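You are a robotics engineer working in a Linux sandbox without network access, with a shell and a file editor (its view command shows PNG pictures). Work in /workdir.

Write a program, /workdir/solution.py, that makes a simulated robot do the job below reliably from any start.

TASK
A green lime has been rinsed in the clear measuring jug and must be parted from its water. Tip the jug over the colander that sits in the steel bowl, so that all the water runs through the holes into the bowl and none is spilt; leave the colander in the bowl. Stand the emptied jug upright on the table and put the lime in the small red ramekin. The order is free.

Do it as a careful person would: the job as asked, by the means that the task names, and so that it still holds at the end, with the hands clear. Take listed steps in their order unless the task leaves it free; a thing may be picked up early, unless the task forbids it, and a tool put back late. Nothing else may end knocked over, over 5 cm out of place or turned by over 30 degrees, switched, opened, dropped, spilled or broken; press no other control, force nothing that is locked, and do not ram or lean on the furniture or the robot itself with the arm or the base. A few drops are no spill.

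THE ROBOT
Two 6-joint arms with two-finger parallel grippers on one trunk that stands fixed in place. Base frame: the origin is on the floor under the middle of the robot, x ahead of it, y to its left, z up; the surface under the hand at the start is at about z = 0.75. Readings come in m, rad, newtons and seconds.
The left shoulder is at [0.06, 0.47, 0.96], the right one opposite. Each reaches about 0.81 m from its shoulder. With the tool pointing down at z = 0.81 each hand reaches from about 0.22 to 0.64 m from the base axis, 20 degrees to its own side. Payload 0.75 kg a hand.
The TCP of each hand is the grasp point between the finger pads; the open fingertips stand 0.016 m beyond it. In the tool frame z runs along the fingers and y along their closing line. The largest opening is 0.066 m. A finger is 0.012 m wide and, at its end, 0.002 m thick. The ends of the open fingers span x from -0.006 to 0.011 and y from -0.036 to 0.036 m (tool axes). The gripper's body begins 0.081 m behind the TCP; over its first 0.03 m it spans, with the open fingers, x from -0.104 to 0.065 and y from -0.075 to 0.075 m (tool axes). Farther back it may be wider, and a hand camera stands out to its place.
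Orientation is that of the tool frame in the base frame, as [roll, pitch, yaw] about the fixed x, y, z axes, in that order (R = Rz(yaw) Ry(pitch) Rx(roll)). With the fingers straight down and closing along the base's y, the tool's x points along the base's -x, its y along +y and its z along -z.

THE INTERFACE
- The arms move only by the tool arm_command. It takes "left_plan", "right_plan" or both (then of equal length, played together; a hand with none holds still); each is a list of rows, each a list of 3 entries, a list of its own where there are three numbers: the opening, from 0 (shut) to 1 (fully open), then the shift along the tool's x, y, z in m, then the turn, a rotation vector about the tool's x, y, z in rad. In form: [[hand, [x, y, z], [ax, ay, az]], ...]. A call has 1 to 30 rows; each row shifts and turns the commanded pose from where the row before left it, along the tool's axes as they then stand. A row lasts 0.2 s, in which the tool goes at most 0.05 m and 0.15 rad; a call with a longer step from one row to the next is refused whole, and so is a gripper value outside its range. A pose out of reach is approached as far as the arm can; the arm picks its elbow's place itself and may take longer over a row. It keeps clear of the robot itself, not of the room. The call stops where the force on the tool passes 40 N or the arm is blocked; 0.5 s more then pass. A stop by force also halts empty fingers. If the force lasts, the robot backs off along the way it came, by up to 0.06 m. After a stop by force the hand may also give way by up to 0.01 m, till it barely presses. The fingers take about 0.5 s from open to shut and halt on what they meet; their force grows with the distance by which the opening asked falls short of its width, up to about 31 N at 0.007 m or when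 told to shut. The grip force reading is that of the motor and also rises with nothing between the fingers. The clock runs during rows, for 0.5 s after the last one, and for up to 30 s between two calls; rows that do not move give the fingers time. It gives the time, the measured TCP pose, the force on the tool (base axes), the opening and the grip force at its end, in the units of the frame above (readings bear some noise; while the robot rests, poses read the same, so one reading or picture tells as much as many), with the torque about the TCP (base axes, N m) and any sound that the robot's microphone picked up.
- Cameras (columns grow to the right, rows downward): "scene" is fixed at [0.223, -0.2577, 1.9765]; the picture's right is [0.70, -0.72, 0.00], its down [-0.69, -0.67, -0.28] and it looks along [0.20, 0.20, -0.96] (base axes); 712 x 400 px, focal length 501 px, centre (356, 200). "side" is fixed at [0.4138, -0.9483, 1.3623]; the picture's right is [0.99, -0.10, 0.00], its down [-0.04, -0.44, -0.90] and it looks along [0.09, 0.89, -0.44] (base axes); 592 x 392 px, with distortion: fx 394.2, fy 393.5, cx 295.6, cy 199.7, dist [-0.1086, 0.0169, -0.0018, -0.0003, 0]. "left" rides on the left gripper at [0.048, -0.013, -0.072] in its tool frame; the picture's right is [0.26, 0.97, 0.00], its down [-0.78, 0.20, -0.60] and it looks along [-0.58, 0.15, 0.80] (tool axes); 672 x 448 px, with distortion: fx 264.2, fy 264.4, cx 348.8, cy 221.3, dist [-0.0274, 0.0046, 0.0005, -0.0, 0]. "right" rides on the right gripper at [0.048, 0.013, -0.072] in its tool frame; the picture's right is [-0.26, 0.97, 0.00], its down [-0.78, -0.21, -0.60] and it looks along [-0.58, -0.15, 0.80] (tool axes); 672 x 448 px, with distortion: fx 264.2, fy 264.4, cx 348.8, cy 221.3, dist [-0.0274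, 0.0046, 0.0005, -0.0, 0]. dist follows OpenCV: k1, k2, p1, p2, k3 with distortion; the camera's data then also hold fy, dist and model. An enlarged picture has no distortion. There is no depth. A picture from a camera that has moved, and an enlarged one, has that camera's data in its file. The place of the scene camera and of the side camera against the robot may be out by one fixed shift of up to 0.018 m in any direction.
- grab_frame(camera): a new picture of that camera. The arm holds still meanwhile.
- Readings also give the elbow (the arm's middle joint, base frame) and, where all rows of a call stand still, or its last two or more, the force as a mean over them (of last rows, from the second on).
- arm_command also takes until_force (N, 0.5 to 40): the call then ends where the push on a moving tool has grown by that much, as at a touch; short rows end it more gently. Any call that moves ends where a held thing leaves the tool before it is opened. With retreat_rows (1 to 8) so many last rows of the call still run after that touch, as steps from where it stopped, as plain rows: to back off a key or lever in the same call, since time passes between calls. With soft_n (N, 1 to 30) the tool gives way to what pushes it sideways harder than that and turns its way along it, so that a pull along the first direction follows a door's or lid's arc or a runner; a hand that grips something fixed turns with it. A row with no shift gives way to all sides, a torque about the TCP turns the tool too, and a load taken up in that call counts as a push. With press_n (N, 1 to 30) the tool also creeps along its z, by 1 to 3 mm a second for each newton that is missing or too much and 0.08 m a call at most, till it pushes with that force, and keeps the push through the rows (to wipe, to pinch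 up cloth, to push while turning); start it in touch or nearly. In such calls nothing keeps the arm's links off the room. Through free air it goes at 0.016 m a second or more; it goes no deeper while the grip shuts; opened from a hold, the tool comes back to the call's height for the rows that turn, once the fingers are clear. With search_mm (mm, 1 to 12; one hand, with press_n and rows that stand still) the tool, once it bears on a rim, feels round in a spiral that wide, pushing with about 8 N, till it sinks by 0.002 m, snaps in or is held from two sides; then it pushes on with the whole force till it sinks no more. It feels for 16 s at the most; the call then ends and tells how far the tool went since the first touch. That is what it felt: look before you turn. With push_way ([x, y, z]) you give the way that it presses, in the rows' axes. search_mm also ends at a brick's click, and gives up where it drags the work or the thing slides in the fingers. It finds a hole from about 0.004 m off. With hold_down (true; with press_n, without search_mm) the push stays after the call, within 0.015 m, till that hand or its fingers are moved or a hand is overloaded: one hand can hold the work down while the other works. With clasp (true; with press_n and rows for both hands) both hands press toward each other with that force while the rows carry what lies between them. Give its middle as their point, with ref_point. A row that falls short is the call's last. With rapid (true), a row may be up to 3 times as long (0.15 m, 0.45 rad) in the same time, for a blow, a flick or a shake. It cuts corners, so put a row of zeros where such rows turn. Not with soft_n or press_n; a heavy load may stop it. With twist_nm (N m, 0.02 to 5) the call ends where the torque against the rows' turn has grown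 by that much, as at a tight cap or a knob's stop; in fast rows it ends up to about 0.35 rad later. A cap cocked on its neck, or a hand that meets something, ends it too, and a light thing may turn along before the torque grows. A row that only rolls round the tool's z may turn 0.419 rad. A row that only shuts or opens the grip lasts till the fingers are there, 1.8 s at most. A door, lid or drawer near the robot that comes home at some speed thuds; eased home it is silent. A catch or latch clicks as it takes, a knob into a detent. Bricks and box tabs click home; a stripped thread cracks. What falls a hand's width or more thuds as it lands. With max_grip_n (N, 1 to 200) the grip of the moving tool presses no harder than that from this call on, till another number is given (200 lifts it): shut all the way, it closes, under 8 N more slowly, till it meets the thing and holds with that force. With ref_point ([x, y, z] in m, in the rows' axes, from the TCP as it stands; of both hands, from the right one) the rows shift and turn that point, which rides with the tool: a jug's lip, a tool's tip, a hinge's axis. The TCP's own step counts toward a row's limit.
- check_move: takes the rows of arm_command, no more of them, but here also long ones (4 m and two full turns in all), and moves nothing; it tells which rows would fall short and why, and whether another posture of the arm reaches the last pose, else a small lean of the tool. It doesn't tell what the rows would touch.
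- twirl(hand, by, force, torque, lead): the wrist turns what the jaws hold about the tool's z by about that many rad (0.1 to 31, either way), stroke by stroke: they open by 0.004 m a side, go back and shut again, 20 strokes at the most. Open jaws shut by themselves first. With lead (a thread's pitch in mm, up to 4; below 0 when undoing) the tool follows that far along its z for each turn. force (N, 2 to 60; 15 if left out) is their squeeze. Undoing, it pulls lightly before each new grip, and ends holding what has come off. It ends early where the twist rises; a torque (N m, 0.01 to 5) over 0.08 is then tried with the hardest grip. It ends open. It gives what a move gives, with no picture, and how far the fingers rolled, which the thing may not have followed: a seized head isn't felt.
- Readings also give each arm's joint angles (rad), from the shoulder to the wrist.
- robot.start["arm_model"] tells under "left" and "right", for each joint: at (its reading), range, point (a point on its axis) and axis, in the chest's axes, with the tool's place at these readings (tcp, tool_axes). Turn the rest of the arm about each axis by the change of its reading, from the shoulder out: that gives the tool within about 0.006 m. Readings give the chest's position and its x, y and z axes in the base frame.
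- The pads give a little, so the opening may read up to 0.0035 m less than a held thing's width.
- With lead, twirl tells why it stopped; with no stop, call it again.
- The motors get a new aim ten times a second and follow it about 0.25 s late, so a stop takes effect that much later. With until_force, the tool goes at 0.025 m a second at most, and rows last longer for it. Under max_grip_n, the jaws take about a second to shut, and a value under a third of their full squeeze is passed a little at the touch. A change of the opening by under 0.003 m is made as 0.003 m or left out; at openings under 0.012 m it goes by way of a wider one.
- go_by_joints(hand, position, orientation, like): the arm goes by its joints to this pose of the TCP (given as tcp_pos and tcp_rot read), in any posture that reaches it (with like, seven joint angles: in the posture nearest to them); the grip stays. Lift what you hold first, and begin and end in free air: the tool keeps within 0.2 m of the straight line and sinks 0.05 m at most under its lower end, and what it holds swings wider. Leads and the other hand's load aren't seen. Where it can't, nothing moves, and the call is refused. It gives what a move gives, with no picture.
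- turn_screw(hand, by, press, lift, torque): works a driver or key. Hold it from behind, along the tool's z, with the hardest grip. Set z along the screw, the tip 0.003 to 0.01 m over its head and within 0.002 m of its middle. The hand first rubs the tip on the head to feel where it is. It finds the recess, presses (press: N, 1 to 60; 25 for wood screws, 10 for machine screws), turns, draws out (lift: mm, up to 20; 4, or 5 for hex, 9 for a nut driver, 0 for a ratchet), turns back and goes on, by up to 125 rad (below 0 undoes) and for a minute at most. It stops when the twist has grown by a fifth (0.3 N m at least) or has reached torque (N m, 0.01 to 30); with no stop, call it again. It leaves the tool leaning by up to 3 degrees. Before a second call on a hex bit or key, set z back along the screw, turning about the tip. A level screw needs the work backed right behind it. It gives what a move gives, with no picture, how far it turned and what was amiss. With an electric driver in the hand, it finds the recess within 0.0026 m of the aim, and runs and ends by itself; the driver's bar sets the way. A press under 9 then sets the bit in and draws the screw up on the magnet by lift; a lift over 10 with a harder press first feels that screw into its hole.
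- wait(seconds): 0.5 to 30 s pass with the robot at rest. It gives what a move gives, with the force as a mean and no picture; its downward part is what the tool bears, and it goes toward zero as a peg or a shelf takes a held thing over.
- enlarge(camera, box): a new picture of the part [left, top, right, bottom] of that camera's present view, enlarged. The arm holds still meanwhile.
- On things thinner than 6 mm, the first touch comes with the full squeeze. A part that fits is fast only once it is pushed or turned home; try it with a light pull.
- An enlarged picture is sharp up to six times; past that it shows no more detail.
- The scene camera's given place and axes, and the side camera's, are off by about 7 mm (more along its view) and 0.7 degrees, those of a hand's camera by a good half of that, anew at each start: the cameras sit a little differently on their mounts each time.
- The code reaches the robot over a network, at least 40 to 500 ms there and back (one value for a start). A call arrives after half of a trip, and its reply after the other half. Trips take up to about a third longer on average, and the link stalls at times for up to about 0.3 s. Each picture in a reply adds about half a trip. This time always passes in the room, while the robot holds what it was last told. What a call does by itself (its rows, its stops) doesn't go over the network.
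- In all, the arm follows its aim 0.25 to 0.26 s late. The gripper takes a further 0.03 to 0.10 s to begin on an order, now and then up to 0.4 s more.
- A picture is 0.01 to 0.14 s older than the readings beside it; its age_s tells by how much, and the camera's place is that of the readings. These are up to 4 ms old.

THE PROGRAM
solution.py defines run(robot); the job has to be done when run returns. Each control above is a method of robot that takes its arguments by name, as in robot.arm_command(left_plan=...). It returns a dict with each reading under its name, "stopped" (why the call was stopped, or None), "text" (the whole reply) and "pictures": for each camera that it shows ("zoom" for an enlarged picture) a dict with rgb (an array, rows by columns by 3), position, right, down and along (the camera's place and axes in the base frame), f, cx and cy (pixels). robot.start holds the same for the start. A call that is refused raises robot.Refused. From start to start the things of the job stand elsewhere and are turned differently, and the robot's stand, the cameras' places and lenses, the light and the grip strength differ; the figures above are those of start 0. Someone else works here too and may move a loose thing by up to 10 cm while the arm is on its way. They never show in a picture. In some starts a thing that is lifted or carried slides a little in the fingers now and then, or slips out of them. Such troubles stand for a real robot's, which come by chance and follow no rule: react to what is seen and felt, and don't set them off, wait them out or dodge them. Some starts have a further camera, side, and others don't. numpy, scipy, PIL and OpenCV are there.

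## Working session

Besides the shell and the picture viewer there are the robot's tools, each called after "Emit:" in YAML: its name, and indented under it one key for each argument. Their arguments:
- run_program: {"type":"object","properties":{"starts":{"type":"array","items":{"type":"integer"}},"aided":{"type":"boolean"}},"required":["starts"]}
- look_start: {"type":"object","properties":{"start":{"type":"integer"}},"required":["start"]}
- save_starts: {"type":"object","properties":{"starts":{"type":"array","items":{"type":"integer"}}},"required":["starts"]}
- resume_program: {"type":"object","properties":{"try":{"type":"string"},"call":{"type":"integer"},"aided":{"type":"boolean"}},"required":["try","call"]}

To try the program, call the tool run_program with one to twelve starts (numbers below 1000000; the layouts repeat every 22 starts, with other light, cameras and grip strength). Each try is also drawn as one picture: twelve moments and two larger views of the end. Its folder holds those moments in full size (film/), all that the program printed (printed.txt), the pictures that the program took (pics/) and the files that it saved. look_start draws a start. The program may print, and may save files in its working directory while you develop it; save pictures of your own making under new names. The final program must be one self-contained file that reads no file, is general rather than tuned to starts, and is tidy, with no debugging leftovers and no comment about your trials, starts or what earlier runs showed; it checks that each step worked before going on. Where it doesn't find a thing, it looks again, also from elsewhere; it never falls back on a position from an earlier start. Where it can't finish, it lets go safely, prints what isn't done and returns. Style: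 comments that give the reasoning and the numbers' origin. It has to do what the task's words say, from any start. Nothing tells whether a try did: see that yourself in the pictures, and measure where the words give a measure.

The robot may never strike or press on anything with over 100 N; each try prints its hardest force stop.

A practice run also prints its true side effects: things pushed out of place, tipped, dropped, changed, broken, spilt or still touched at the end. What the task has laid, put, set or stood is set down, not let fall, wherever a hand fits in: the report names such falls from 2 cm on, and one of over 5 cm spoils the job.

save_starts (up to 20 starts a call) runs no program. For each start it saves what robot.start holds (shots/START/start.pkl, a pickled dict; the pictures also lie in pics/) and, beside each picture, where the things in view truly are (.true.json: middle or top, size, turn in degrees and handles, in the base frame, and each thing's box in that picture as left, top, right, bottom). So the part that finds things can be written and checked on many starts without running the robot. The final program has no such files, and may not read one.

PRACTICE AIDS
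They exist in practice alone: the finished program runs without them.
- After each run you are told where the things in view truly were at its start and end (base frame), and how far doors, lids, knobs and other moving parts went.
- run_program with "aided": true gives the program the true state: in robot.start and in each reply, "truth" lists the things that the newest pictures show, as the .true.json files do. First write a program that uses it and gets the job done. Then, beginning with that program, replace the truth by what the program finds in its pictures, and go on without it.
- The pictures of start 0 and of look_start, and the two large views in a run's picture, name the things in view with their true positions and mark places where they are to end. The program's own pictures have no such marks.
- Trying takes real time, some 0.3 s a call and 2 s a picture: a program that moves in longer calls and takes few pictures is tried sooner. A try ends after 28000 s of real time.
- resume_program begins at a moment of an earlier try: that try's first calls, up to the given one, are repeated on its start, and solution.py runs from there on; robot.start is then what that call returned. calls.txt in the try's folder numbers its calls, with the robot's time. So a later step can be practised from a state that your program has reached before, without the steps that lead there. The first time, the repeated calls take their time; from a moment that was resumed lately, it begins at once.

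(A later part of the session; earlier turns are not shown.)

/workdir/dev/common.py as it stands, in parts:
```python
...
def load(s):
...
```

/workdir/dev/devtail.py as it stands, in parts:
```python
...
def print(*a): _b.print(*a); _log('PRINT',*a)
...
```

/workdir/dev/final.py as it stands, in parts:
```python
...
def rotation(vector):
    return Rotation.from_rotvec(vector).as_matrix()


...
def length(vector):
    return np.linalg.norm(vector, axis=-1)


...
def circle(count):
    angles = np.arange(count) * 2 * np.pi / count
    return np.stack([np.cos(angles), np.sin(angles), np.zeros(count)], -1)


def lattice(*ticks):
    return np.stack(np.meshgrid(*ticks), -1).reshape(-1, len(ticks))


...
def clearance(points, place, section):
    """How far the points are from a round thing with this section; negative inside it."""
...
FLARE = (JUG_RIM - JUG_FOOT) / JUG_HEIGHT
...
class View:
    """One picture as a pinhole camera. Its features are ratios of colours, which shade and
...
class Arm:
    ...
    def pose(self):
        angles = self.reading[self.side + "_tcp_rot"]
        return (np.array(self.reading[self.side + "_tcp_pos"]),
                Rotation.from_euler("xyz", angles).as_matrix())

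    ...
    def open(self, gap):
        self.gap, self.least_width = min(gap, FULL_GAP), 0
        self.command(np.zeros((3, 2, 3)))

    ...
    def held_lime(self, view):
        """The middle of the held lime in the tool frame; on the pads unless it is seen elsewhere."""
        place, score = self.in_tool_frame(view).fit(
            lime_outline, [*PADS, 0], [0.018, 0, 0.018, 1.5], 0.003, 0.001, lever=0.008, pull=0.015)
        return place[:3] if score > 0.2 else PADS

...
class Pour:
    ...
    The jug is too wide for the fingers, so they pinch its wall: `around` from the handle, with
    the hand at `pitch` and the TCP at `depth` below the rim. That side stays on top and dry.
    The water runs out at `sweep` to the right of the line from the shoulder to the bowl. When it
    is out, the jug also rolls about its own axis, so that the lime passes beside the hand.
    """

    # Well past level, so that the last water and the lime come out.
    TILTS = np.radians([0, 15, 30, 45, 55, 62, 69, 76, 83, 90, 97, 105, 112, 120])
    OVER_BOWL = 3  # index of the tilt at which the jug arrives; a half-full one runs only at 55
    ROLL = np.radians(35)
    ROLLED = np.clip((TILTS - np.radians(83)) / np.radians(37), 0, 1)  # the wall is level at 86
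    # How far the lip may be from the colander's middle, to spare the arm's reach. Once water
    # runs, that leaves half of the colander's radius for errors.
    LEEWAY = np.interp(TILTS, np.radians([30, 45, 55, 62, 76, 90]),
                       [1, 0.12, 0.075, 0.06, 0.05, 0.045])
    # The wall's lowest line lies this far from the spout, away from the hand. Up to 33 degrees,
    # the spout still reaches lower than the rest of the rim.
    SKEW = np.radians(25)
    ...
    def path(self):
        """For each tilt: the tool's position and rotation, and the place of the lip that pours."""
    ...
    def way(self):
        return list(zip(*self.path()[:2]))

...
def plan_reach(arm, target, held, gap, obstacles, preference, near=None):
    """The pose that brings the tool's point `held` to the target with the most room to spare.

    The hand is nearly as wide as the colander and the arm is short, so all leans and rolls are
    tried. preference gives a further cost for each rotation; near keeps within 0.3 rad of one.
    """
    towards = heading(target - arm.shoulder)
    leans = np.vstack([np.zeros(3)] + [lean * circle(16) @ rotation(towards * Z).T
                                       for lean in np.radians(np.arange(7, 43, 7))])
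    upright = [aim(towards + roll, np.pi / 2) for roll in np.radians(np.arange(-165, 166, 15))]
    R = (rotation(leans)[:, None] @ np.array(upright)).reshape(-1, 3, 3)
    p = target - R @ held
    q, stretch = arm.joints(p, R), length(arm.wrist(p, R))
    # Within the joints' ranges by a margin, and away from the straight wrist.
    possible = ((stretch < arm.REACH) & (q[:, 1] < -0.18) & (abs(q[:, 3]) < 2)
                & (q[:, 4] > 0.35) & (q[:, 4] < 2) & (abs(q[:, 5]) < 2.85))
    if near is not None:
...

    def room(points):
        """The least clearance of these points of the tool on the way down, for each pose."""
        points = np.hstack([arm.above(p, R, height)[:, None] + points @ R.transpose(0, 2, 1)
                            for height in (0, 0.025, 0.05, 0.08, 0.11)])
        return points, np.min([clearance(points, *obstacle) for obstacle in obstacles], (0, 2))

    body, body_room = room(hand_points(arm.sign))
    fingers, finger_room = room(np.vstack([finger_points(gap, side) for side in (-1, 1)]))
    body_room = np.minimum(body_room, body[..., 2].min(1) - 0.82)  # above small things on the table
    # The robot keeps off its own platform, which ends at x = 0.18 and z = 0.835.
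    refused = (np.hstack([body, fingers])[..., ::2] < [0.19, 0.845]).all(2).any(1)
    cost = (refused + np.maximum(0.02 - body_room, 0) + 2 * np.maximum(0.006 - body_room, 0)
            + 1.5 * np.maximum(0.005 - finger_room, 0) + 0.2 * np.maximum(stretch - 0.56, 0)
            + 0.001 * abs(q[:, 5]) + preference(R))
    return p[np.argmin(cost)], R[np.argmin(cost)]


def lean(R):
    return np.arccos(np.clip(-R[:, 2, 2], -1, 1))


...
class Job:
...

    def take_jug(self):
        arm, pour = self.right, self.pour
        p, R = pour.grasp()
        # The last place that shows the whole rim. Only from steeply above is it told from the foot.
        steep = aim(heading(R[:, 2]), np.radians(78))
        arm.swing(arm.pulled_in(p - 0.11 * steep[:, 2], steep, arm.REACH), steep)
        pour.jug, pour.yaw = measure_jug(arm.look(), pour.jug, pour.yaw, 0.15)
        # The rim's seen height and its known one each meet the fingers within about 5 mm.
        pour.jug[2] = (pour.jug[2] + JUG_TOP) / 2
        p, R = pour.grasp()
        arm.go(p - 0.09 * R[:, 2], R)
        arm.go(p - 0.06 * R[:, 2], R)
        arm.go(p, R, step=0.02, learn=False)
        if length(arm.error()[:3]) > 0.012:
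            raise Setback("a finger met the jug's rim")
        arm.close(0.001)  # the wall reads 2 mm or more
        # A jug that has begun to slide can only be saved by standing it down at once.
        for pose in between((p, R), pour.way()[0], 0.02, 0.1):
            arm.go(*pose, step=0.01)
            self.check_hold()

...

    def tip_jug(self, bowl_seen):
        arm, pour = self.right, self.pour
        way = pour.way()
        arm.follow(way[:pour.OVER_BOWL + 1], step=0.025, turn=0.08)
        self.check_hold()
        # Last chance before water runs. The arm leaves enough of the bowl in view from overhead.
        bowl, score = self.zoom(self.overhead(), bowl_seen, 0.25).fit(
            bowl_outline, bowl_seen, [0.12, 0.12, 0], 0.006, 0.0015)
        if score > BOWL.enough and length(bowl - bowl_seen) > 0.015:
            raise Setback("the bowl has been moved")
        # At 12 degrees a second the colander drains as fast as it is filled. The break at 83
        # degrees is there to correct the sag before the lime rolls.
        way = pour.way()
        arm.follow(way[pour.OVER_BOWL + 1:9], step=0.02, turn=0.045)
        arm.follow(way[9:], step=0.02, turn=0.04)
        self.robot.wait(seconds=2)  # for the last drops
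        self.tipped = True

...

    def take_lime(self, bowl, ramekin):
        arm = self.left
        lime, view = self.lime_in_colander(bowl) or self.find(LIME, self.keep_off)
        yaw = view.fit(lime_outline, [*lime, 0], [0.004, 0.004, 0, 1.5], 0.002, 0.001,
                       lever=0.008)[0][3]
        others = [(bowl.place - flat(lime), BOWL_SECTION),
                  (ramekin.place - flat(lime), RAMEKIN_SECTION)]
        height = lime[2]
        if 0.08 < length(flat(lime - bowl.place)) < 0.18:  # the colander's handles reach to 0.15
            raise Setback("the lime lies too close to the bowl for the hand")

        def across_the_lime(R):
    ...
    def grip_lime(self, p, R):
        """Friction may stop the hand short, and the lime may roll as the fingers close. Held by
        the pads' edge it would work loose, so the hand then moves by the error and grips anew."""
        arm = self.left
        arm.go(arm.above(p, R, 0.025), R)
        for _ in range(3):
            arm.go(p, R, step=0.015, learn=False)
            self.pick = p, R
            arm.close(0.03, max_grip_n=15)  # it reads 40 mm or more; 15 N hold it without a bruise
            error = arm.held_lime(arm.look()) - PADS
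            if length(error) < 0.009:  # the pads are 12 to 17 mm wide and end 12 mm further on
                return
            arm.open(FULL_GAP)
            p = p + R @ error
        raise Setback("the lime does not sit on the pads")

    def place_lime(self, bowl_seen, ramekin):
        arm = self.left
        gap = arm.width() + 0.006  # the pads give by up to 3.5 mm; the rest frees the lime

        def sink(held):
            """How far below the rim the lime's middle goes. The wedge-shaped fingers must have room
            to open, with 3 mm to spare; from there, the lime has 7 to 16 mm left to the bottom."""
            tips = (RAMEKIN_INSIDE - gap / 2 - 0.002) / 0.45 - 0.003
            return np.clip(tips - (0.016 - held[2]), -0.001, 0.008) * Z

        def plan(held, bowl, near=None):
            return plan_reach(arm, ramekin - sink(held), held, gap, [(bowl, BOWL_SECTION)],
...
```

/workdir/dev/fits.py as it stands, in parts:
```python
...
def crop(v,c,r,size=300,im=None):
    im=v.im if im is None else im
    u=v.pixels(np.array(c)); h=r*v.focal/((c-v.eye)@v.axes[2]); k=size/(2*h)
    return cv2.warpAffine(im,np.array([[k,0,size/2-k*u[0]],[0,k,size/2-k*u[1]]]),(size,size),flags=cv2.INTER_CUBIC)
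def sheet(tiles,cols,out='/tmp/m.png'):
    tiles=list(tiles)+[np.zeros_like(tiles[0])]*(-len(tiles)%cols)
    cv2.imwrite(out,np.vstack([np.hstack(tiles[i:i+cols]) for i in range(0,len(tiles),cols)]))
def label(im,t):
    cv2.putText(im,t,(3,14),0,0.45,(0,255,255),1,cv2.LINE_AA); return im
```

```bash
cd /workdir; cat > /tmp/t.py <<'E'
import sys; sys.path.insert(0,'/workdir/dev')
import numpy as np
from final import *
# volume held at each tilt (spout leading, skewed by 25 deg) for a cone 0.048..0.058 inside, floor 4 mm
g=lattice(np.arange(-.075,.075,.002),np.arange(-.06,.06,.002),np.arange(-.141,0,.002))
r=np.hypot(g[:,0],g[:,1]); ins=r<0.058+FLARE*g[:,2]; g=g[ins]
print('full',len(g)*8e-3)
ang=np.arange(0,6.28,.05); out=np.stack([np.cos(ang),np.sin(ang),0*ang],-1)
rim=out*(0.058+0.0115*np.exp(-(length(out-X)/.32)**2))[:,None]
for t in (30,40,45,50,55,62,69,76,83):
    R=Rotation.from_euler('ZYZ',[0,np.radians(t),-np.radians(25)]).as_matrix()
    print(t,round(((g@R[2])<(rim@R[2]).min()).sum()*8e-3))
E
python /tmp/t.py; cat > /tmp/t2.py <<'E'
import sys,glob,json; sys.path.insert(0,'/workdir/dev')
from fits import *
T=[]
for f in sorted(glob.glob('/workdir/runs/02[0167]_*/pics/000_side.png')):
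    j=json.load(open(f[:-3]+'json')); im=cv2.imread(f)
    j['rgb']=im[:,:,::-1]; v=F.View(j); v.im=im
    l=[x for x in open(f.split('/pics')[0]+'/log.txt') if x.startswith('  TRUE') and 'measuri' in x][0]
    c=np.array(eval(l[7:])['measuri'][0])
    T.append(label(crop(v,c,0.11,190),f.split('/')[3][2:]))
print(len(T)); sheet(T[:35],7)
E
python /tmp/t2.py
```

```text
full 1261.296
30 891
40 737
45 647
50 543
55 425
62 269
69 140
76 45
83 0
48
```

View /tmp/m.png

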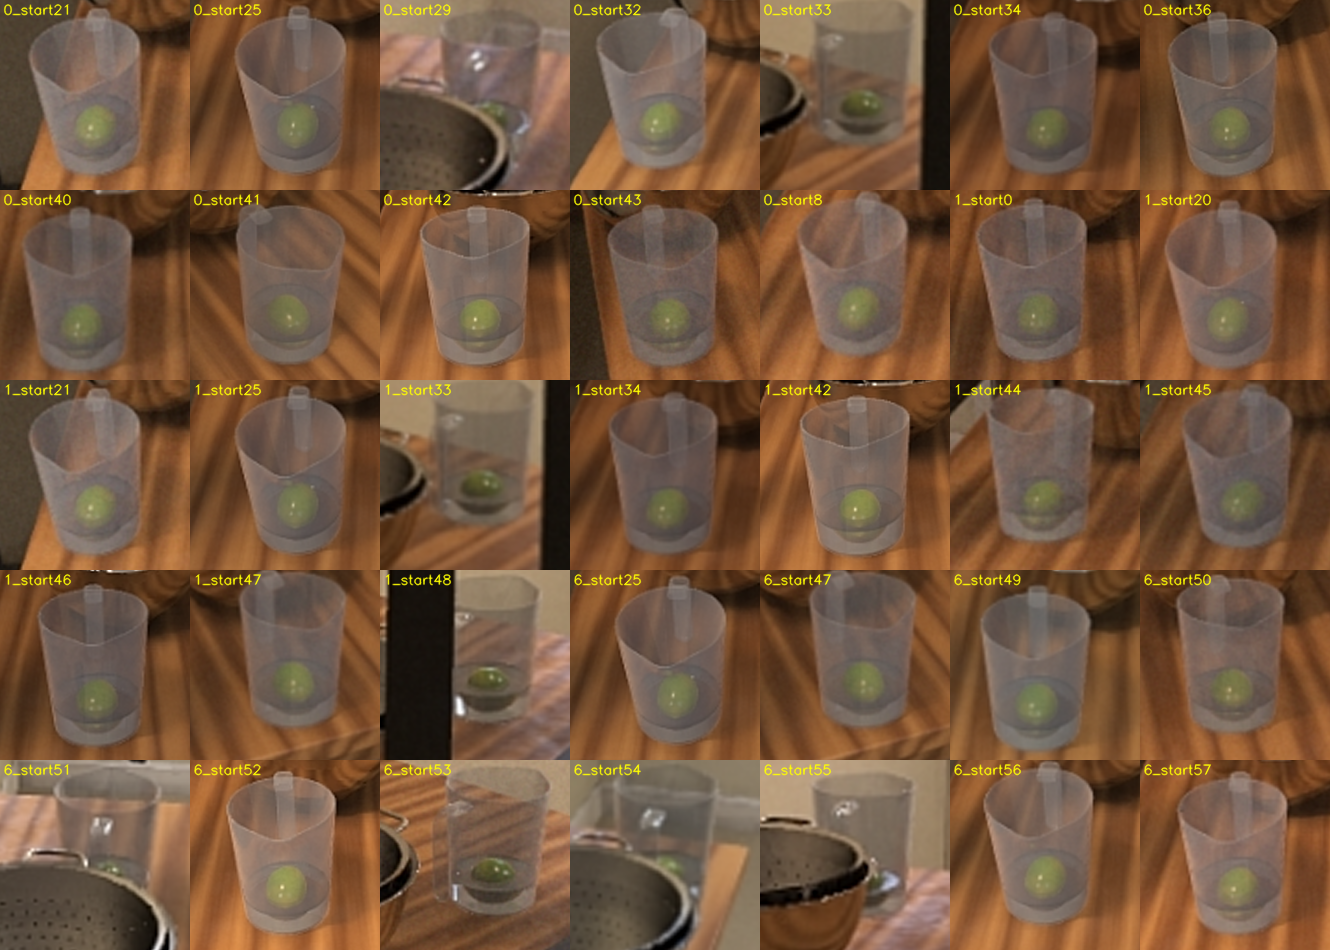

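```bash
cd /workdir; python - <<'E'
s=open('dev/final.py').read()
def rep(a,b):
    global s
    assert s.count(a)==1,(s.count(a),a)
    s=s.replace(a,b)
rep('''"""The middle of the held lime in the tool frame; on the pads unless it is seen elsewhere."""''','''"""The held lime's middle in the tool frame; on the pads unless it is seen elsewhere."""''')
rep("    OVER_BOWL = 3  # index of the tilt at which the jug arrives; a half-full one runs only at 55\n","    OVER_BOWL = 3  # index of the tilt at which the jug arrives; up to there it holds 0.6 litres\n")
rep('''        # At 12 degrees a second the colander drains as fast as it is filled. The break at 83
        # degrees is there to correct the sag before the lime rolls.''','''        # About 12 degrees a second keep the stream calm. The break at 83 degrees corrects the
        # sag before the lime rolls.''')
rep("# it reads 40 mm or more; 15 N hold it without a bruise","# it reads 40 mm or more, and weighs under 1 N")
rep('''            if length(error) < 0.009:  # the pads are 12 to 17 mm wide and end 12 mm further on''','''            if length(error) < 0.009:  # the pads are up to 17 mm wide and end 12 mm further on''')
rep('''    leans = np.vstack([np.zeros(3)] + [lean * circle(16) @ rotation(towards * Z).T
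                                       for lean in np.radians(np.arange(7, 43, 7))])''','''    leans = np.vstack([np.zeros(3)] + [angle * circle(16) @ rotation(towards * Z).T
                                       for angle in np.radians(np.arange(7, 43, 7))])''')
rep('''def lean(R):
    return''','''def lean(R):
    """The angle between the tool and straight down, for each rotation."""
    return''')
rep('''    cost = (refused + np''','''    # The body should have 2 cm of room and needs 6 mm; the fingers may brush the smooth steel.
    cost = (refused + np''')
rep('''    def room(points):
        """The least clearance of these points of the tool on the way down, for each pose."""''','''    def room(points):
        """For each pose: these points of the tool on the way down, and their least clearance."""''')
rep('''    def take_lime(self, bowl, ramekin):
        arm = self.left
''','''    def take_lime(self, bowl, ramekin):
        """Take the lime from the colander, or from the table if it has fallen there."""
        arm = self.left
''')
rep('''    def place_lime(self, bowl_seen, ramekin):
        arm = self.left
''','''    def place_lime(self, bowl_seen, ramekin):
        """Lower the lime into the ramekin as far as the fingers fit, looking again on the way."""
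        arm = self.left
''')
rep('''    def take_jug(self):
        arm''','''    def take_jug(self):
        """Pinch the jug's wall and lift it till its foot clears the colander."""
        arm''')
rep('''    def tip_jug(self, bowl_seen):
        arm''','''    def tip_jug(self, bowl_seen):
        """Carry the jug over the colander and tip it till water and lime are out."""
        arm''')
open('dev/final.py','w').write(s)
E
awk 'length>100{print FILENAME": "FNR": "length}' dev/final.py; cp dev/final.py solution.py; python -c "import solution"; grep -n -i "start\b\|trial\|truth\|debug" solution.py
```

```text
100:def between(start, end, step, turn):
101:    """Evenly spaced poses after start up to end, at most step and turn apart."""
102:    shift, twist = end[0] - start[0], rotation_vector(start[1].T @ end[1])
104:    return [(start[0] + part * shift, start[1] @ rotation(part * twist))
372:        self.robot, self.side, self.reading = robot, side, robot.start
374:        self.shoulder = robot.start["chest position"] + np.array([0.06, self.sign * 0.47, 0])
381:        view = View(robot.start["pictures"][side])
650:        start = flat(self.jug + lip[0])
656:        lips = start + np.outer(arrived, end - start) + np.outer(height, Z)
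```

Emit:
run_program:
  starts: [110,111,112,113,114,115,116,117,118,119,120]

```text
start 110: the program ran to its end; ended at 153 s after 101 calls; force stops 0; side effects: none; picture: runs/028_start110/film.png
truly, at the start (base frame, m): measuring jug middle [0.38, -0.178, 0.822], turned 90.0 degrees; steel mixing bowl middle [0.42, 0.087, 0.812], turned 90.0 degrees; lime middle [0.38, -0.193, 0.777], turned 90.0 degrees; ramekin middle [0.467, 0.321, 0.773], turned -117.0 degrees; colander middle [0.42, 0.087, 0.824], turned 90.0 degrees
truly, at the end (base frame, m): measuring jug middle [0.378, -0.164, 0.822], turned 111.0 degrees; steel mixing bowl middle [0.42, 0.087, 0.812], turned 90.0 degrees; lime middle [0.461, 0.314, 0.781], turned 51.0 degrees; ramekin middle [0.462, 0.323, 0.773], turned -117.0 degrees
Done.

start 111: the program ran to its end; ended at 138 s after 101 calls; force stops 0; side effects: none; picture: runs/028_start111/film.png
truly, at the start (base frame, m): measuring jug middle [0.38, -0.183, 0.822], turned 90.0 degrees; steel mixing bowl middle [0.42, 0.082, 0.812], turned 90.0 degrees; side table top top [0.52, 0.03, 0.75], turned 90.0 degrees; lime middle [0.38, -0.198, 0.777], turned 90.0 degrees; ramekin middle [0.245, 0.368, 0.773], turned 94.0 degrees; colander middle [0.42, 0.082, 0.824], turned 90.0 degrees
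truly, at the end (base frame, m): measuring jug middle [0.384, -0.174, 0.822], turned 95.0 degrees; steel mixing bowl middle [0.42, 0.082, 0.812], turned 90.0 degrees; side table top top [0.52, 0.03, 0.75], turned 90.0 degrees; lime middle [0.241, 0.373, 0.782], turned 139.0 degrees; ramekin middle [0.245, 0.368, 0.773], turned 94.0 degrees
Done.

start 112: the program ran to its end; ended at 163 s after 100 calls; force stops 0; side effects: none; picture: runs/028_start112/film.png
truly, at the start (base frame, m): measuring jug middle [0.384, -0.235, 0.822], turned 90.0 degrees; steel mixing bowl middle [0.424, 0.03, 0.812], turned 90.0 degrees; side table top top [0.47, 0.03, 0.75], turned 90.0 degrees; lime middle [0.384, -0.25, 0.777], turned 90.0 degrees; ramekin middle [0.324, 0.422, 0.773], turned 104.0 degrees; colander middle [0.424, 0.03, 0.824], turned 90.0 degrees
truly, at the end (base frame, m): measuring jug middle [0.38, -0.228, 0.822], turned 96.0 degrees; steel mixing bowl middle [0.424, 0.03, 0.812], turned 90.0 degrees; side table top top [0.47, 0.03, 0.75], turned 90.0 degrees; lime middle [0.326, 0.426, 0.781], turned 170.0 degrees; ramekin middle [0.324, 0.422, 0.773], turned 105.0 degrees
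Done.

start 113: the program ran to its end; ended at 177 s after 137 calls; force stops 0; side effects: none; picture: runs/028_start113/film.png
truly, at the start (base frame, m): measuring jug middle [0.38, -0.327, 0.822], turned 90.0 degrees; steel mixing bowl middle [0.42, -0.062, 0.812], turned 90.0 degrees; side table top top [0.52, 0.03, 0.75], turned 90.0 degrees; lime middle [0.38, -0.342, 0.777], turned 90.0 degrees; ramekin middle [0.345, 0.181, 0.773], turned -146.0 degrees; colander middle [0.42, -0.062, 0.824], turned 90.0 degrees
truly, at the end (base frame, m): measuring jug middle [0.423, -0.342, 0.822], turned 57.0 degrees; steel mixing bowl middle [0.42, -0.062, 0.812], turned 90.0 degrees; side table top top [0.52, 0.03, 0.75], turned 90.0 degrees; lime middle [0.344, 0.181, 0.782], turned -56.0 degrees; ramekin middle [0.344, 0.18, 0.773], turned -145.0 degrees
Setback: the jug has slid too far down the fingers.
Done.

start 114: the program ran to its end; ended at 142 s after 100 calls; force stops 0; side effects: none; picture: runs/028_start114/film.png
truly, at the start (base frame, m): measuring jug middle [0.38, -0.189, 0.822], turned 90.0 degrees; steel mixing bowl middle [0.42, 0.076, 0.812], turned 90.0 degrees; side table top top [0.52, -0.02, 0.75], turned 90.0 degrees; lime middle [0.38, -0.204, 0.777], turned 90.0 degrees; ramekin middle [0.428, 0.294, 0.773], turned 171.0 degrees; colander middle [0.42, 0.076, 0.824], turned 90.0 degrees
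truly, at the end (base frame, m): measuring jug middle [0.386, -0.189, 0.822], turned 94.0 degrees; steel mixing bowl middle [0.42, 0.076, 0.812], turned 90.0 degrees; side table top top [0.52, -0.02, 0.75], turned 90.0 degrees; lime middle [0.425, 0.286, 0.781], turned -66.0 degrees; ramekin middle [0.428, 0.294, 0.773], turned 171.0 degrees
Done.

start 115: the program ran to its end; ended at 136 s after 100 calls; force stops 0; side effects: none; picture: runs/028_start115/film.png
truly, at the start (base frame, m): measuring jug middle [0.467, -0.235, 0.822], turned 90.0 degrees; steel mixing bowl middle [0.507, 0.03, 0.812], turned 90.0 degrees; side table top top [0.47, 0.03, 0.75], turned 90.0 degrees; lime middle [0.467, -0.25, 0.777], turned 90.0 degrees; ramekin middle [0.473, 0.385, 0.773], turned 25.0 degrees; colander middle [0.507, 0.03, 0.824], turned 90.0 degrees
truly, at the end (base frame, m): measuring jug middle [0.468, -0.237, 0.822], turned 90.0 degrees; steel mixing bowl middle [0.507, 0.03, 0.812], turned 90.0 degrees; side table top top [0.47, 0.03, 0.75], turned 90.0 degrees; lime middle [0.465, 0.387, 0.78], turned 4.0 degrees; ramekin middle [0.473, 0.385, 0.773], turned 25.0 degrees
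Done.

start 116: the program ran to its end; ended at 171 s after 131 calls; force stops 0; side effects: none; picture: runs/028_start116/film.png
truly, at the start (base frame, m): measuring jug middle [0.482, -0.185, 0.822], turned 90.0 degrees; steel mixing bowl middle [0.522, 0.08, 0.812], turned 90.0 degrees; side table top top [0.47, 0.08, 0.75], turned 90.0 degrees; lime middle [0.482, -0.2, 0.777], turned 90.0 degrees; ramekin middle [0.47, 0.429, 0.773], turned -99.0 degrees; colander middle [0.522, 0.08, 0.824], turned 90.0 degrees
truly, at the end (base frame, m): measuring jug middle [0.461, -0.158, 0.822], turned 105.0 degrees; steel mixing bowl middle [0.522, 0.08, 0.812], turned 90.0 degrees; side table top top [0.47, 0.08, 0.75], turned 90.0 degrees; lime middle [0.471, 0.429, 0.781], turned -32.0 degrees; ramekin middle [0.473, 0.424, 0.773], turned -104.0 degrees
Setback: the jug has slid too far down the fingers.
Done.

start 117: the program ran to its end; ended at 166 s after 101 calls; force stops 0; side effects: none; picture: runs/028_start117/film.png
truly, at the start (base frame, m): measuring jug middle [0.38, -0.11, 0.822], turned 90.0 degrees; steel mixing bowl middle [0.42, 0.155, 0.812], turned 90.0 degrees; side table top top [0.52, 0.03, 0.75], turned 90.0 degrees; lime middle [0.38, -0.125, 0.777], turned 90.0 degrees; ramekin middle [0.481, 0.408, 0.773], turned -165.0 degrees; colander middle [0.42, 0.155, 0.824], turned 90.0 degrees
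truly, at the end (base frame, m): measuring jug middle [0.38, -0.098, 0.822], turned 103.0 degrees; steel mixing bowl middle [0.42, 0.155, 0.812], turned 90.0 degrees; side table top top [0.52, 0.03, 0.75], turned 90.0 degrees; lime middle [0.478, 0.412, 0.779], turned -34.0 degrees; ramekin middle [0.48, 0.408, 0.773], turned -164.0 degrees
Done.

start 118: the program ran to its end; ended at 135 s after 99 calls; force stops 0; side effects: none; picture: runs/028_start118/film.png
truly, at the start (base frame, m): measuring jug middle [0.43, -0.252, 0.822], turned 90.0 degrees; steel mixing bowl middle [0.47, 0.013, 0.812], turned 90.0 degrees; lime middle [0.43, -0.267, 0.777], turned 90.0 degrees; ramekin middle [0.315, 0.249, 0.773], turned -92.0 degrees; colander middle [0.47, 0.013, 0.824], turned 90.0 degrees
truly, at the end (base frame, m): measuring jug middle [0.45, -0.236, 0.822], turned 88.0 degrees; steel mixing bowl middle [0.47, 0.013, 0.812], turned 90.0 degrees; side table top top [0.57, 0.08, 0.75], turned 90.0 degrees; lime middle [0.314, 0.247, 0.779], turned 116.0 degrees; ramekin middle [0.316, 0.252, 0.773], turned -93.0 degrees
Done.

start 119: the program ran to its end; ended at 152 s after 100 calls; force stops 0; side effects: none; picture: runs/028_start119/film.png
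truly, at the start (base frame, m): measuring jug middle [0.38, -0.116, 0.822], turned 90.0 degrees; steel mixing bowl middle [0.42, 0.149, 0.812], turned 90.0 degrees; side table top top [0.52, 0.03, 0.75], turned 90.0 degrees; lime middle [0.38, -0.131, 0.777], turned 90.0 degrees; ramekin middle [0.437, 0.379, 0.773], turned 25.0 degrees; colander middle [0.42, 0.149, 0.824], turned 90.0 degrees
truly, at the end (base frame, m): measuring jug middle [0.382, -0.102, 0.822], turned 96.0 degrees; steel mixing bowl middle [0.42, 0.149, 0.812], turned 90.0 degrees; lime middle [0.432, 0.373, 0.781], turned 56.0 degrees; ramekin middle [0.435, 0.38, 0.773], turned 25.0 degrees
Done.

start 120: the program ran to its end; ended at 132 s after 98 calls; force stops 0; side effects: none; picture: runs/028_start120/film.png
truly, at the start (base frame, m): measuring jug middle [0.431, -0.285, 0.822], turned 90.0 degrees; steel mixing bowl middle [0.471, -0.02, 0.812], turned 90.0 degrees; side table top top [0.67, -0.02, 0.75], turned 90.0 degrees; lime middle [0.431, -0.3, 0.777], turned 90.0 degrees; ramekin middle [0.491, 0.294, 0.773], turned -54.0 degrees; colander middle [0.471, -0.02, 0.824], turned 90.0 degrees
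truly, at the end (base frame, m): measuring jug middle [0.43, -0.264, 0.822], turned 105.0 degrees; steel mixing bowl middle [0.471, -0.02, 0.812], turned 90.0 degrees; side table top top [0.67, -0.02, 0.75], turned 90.0 degrees; lime middle [0.495, 0.293, 0.779], turned -169.0 degrees; ramekin middle [0.491, 0.294, 0.773], turned -54.0 degrees
Done.
```

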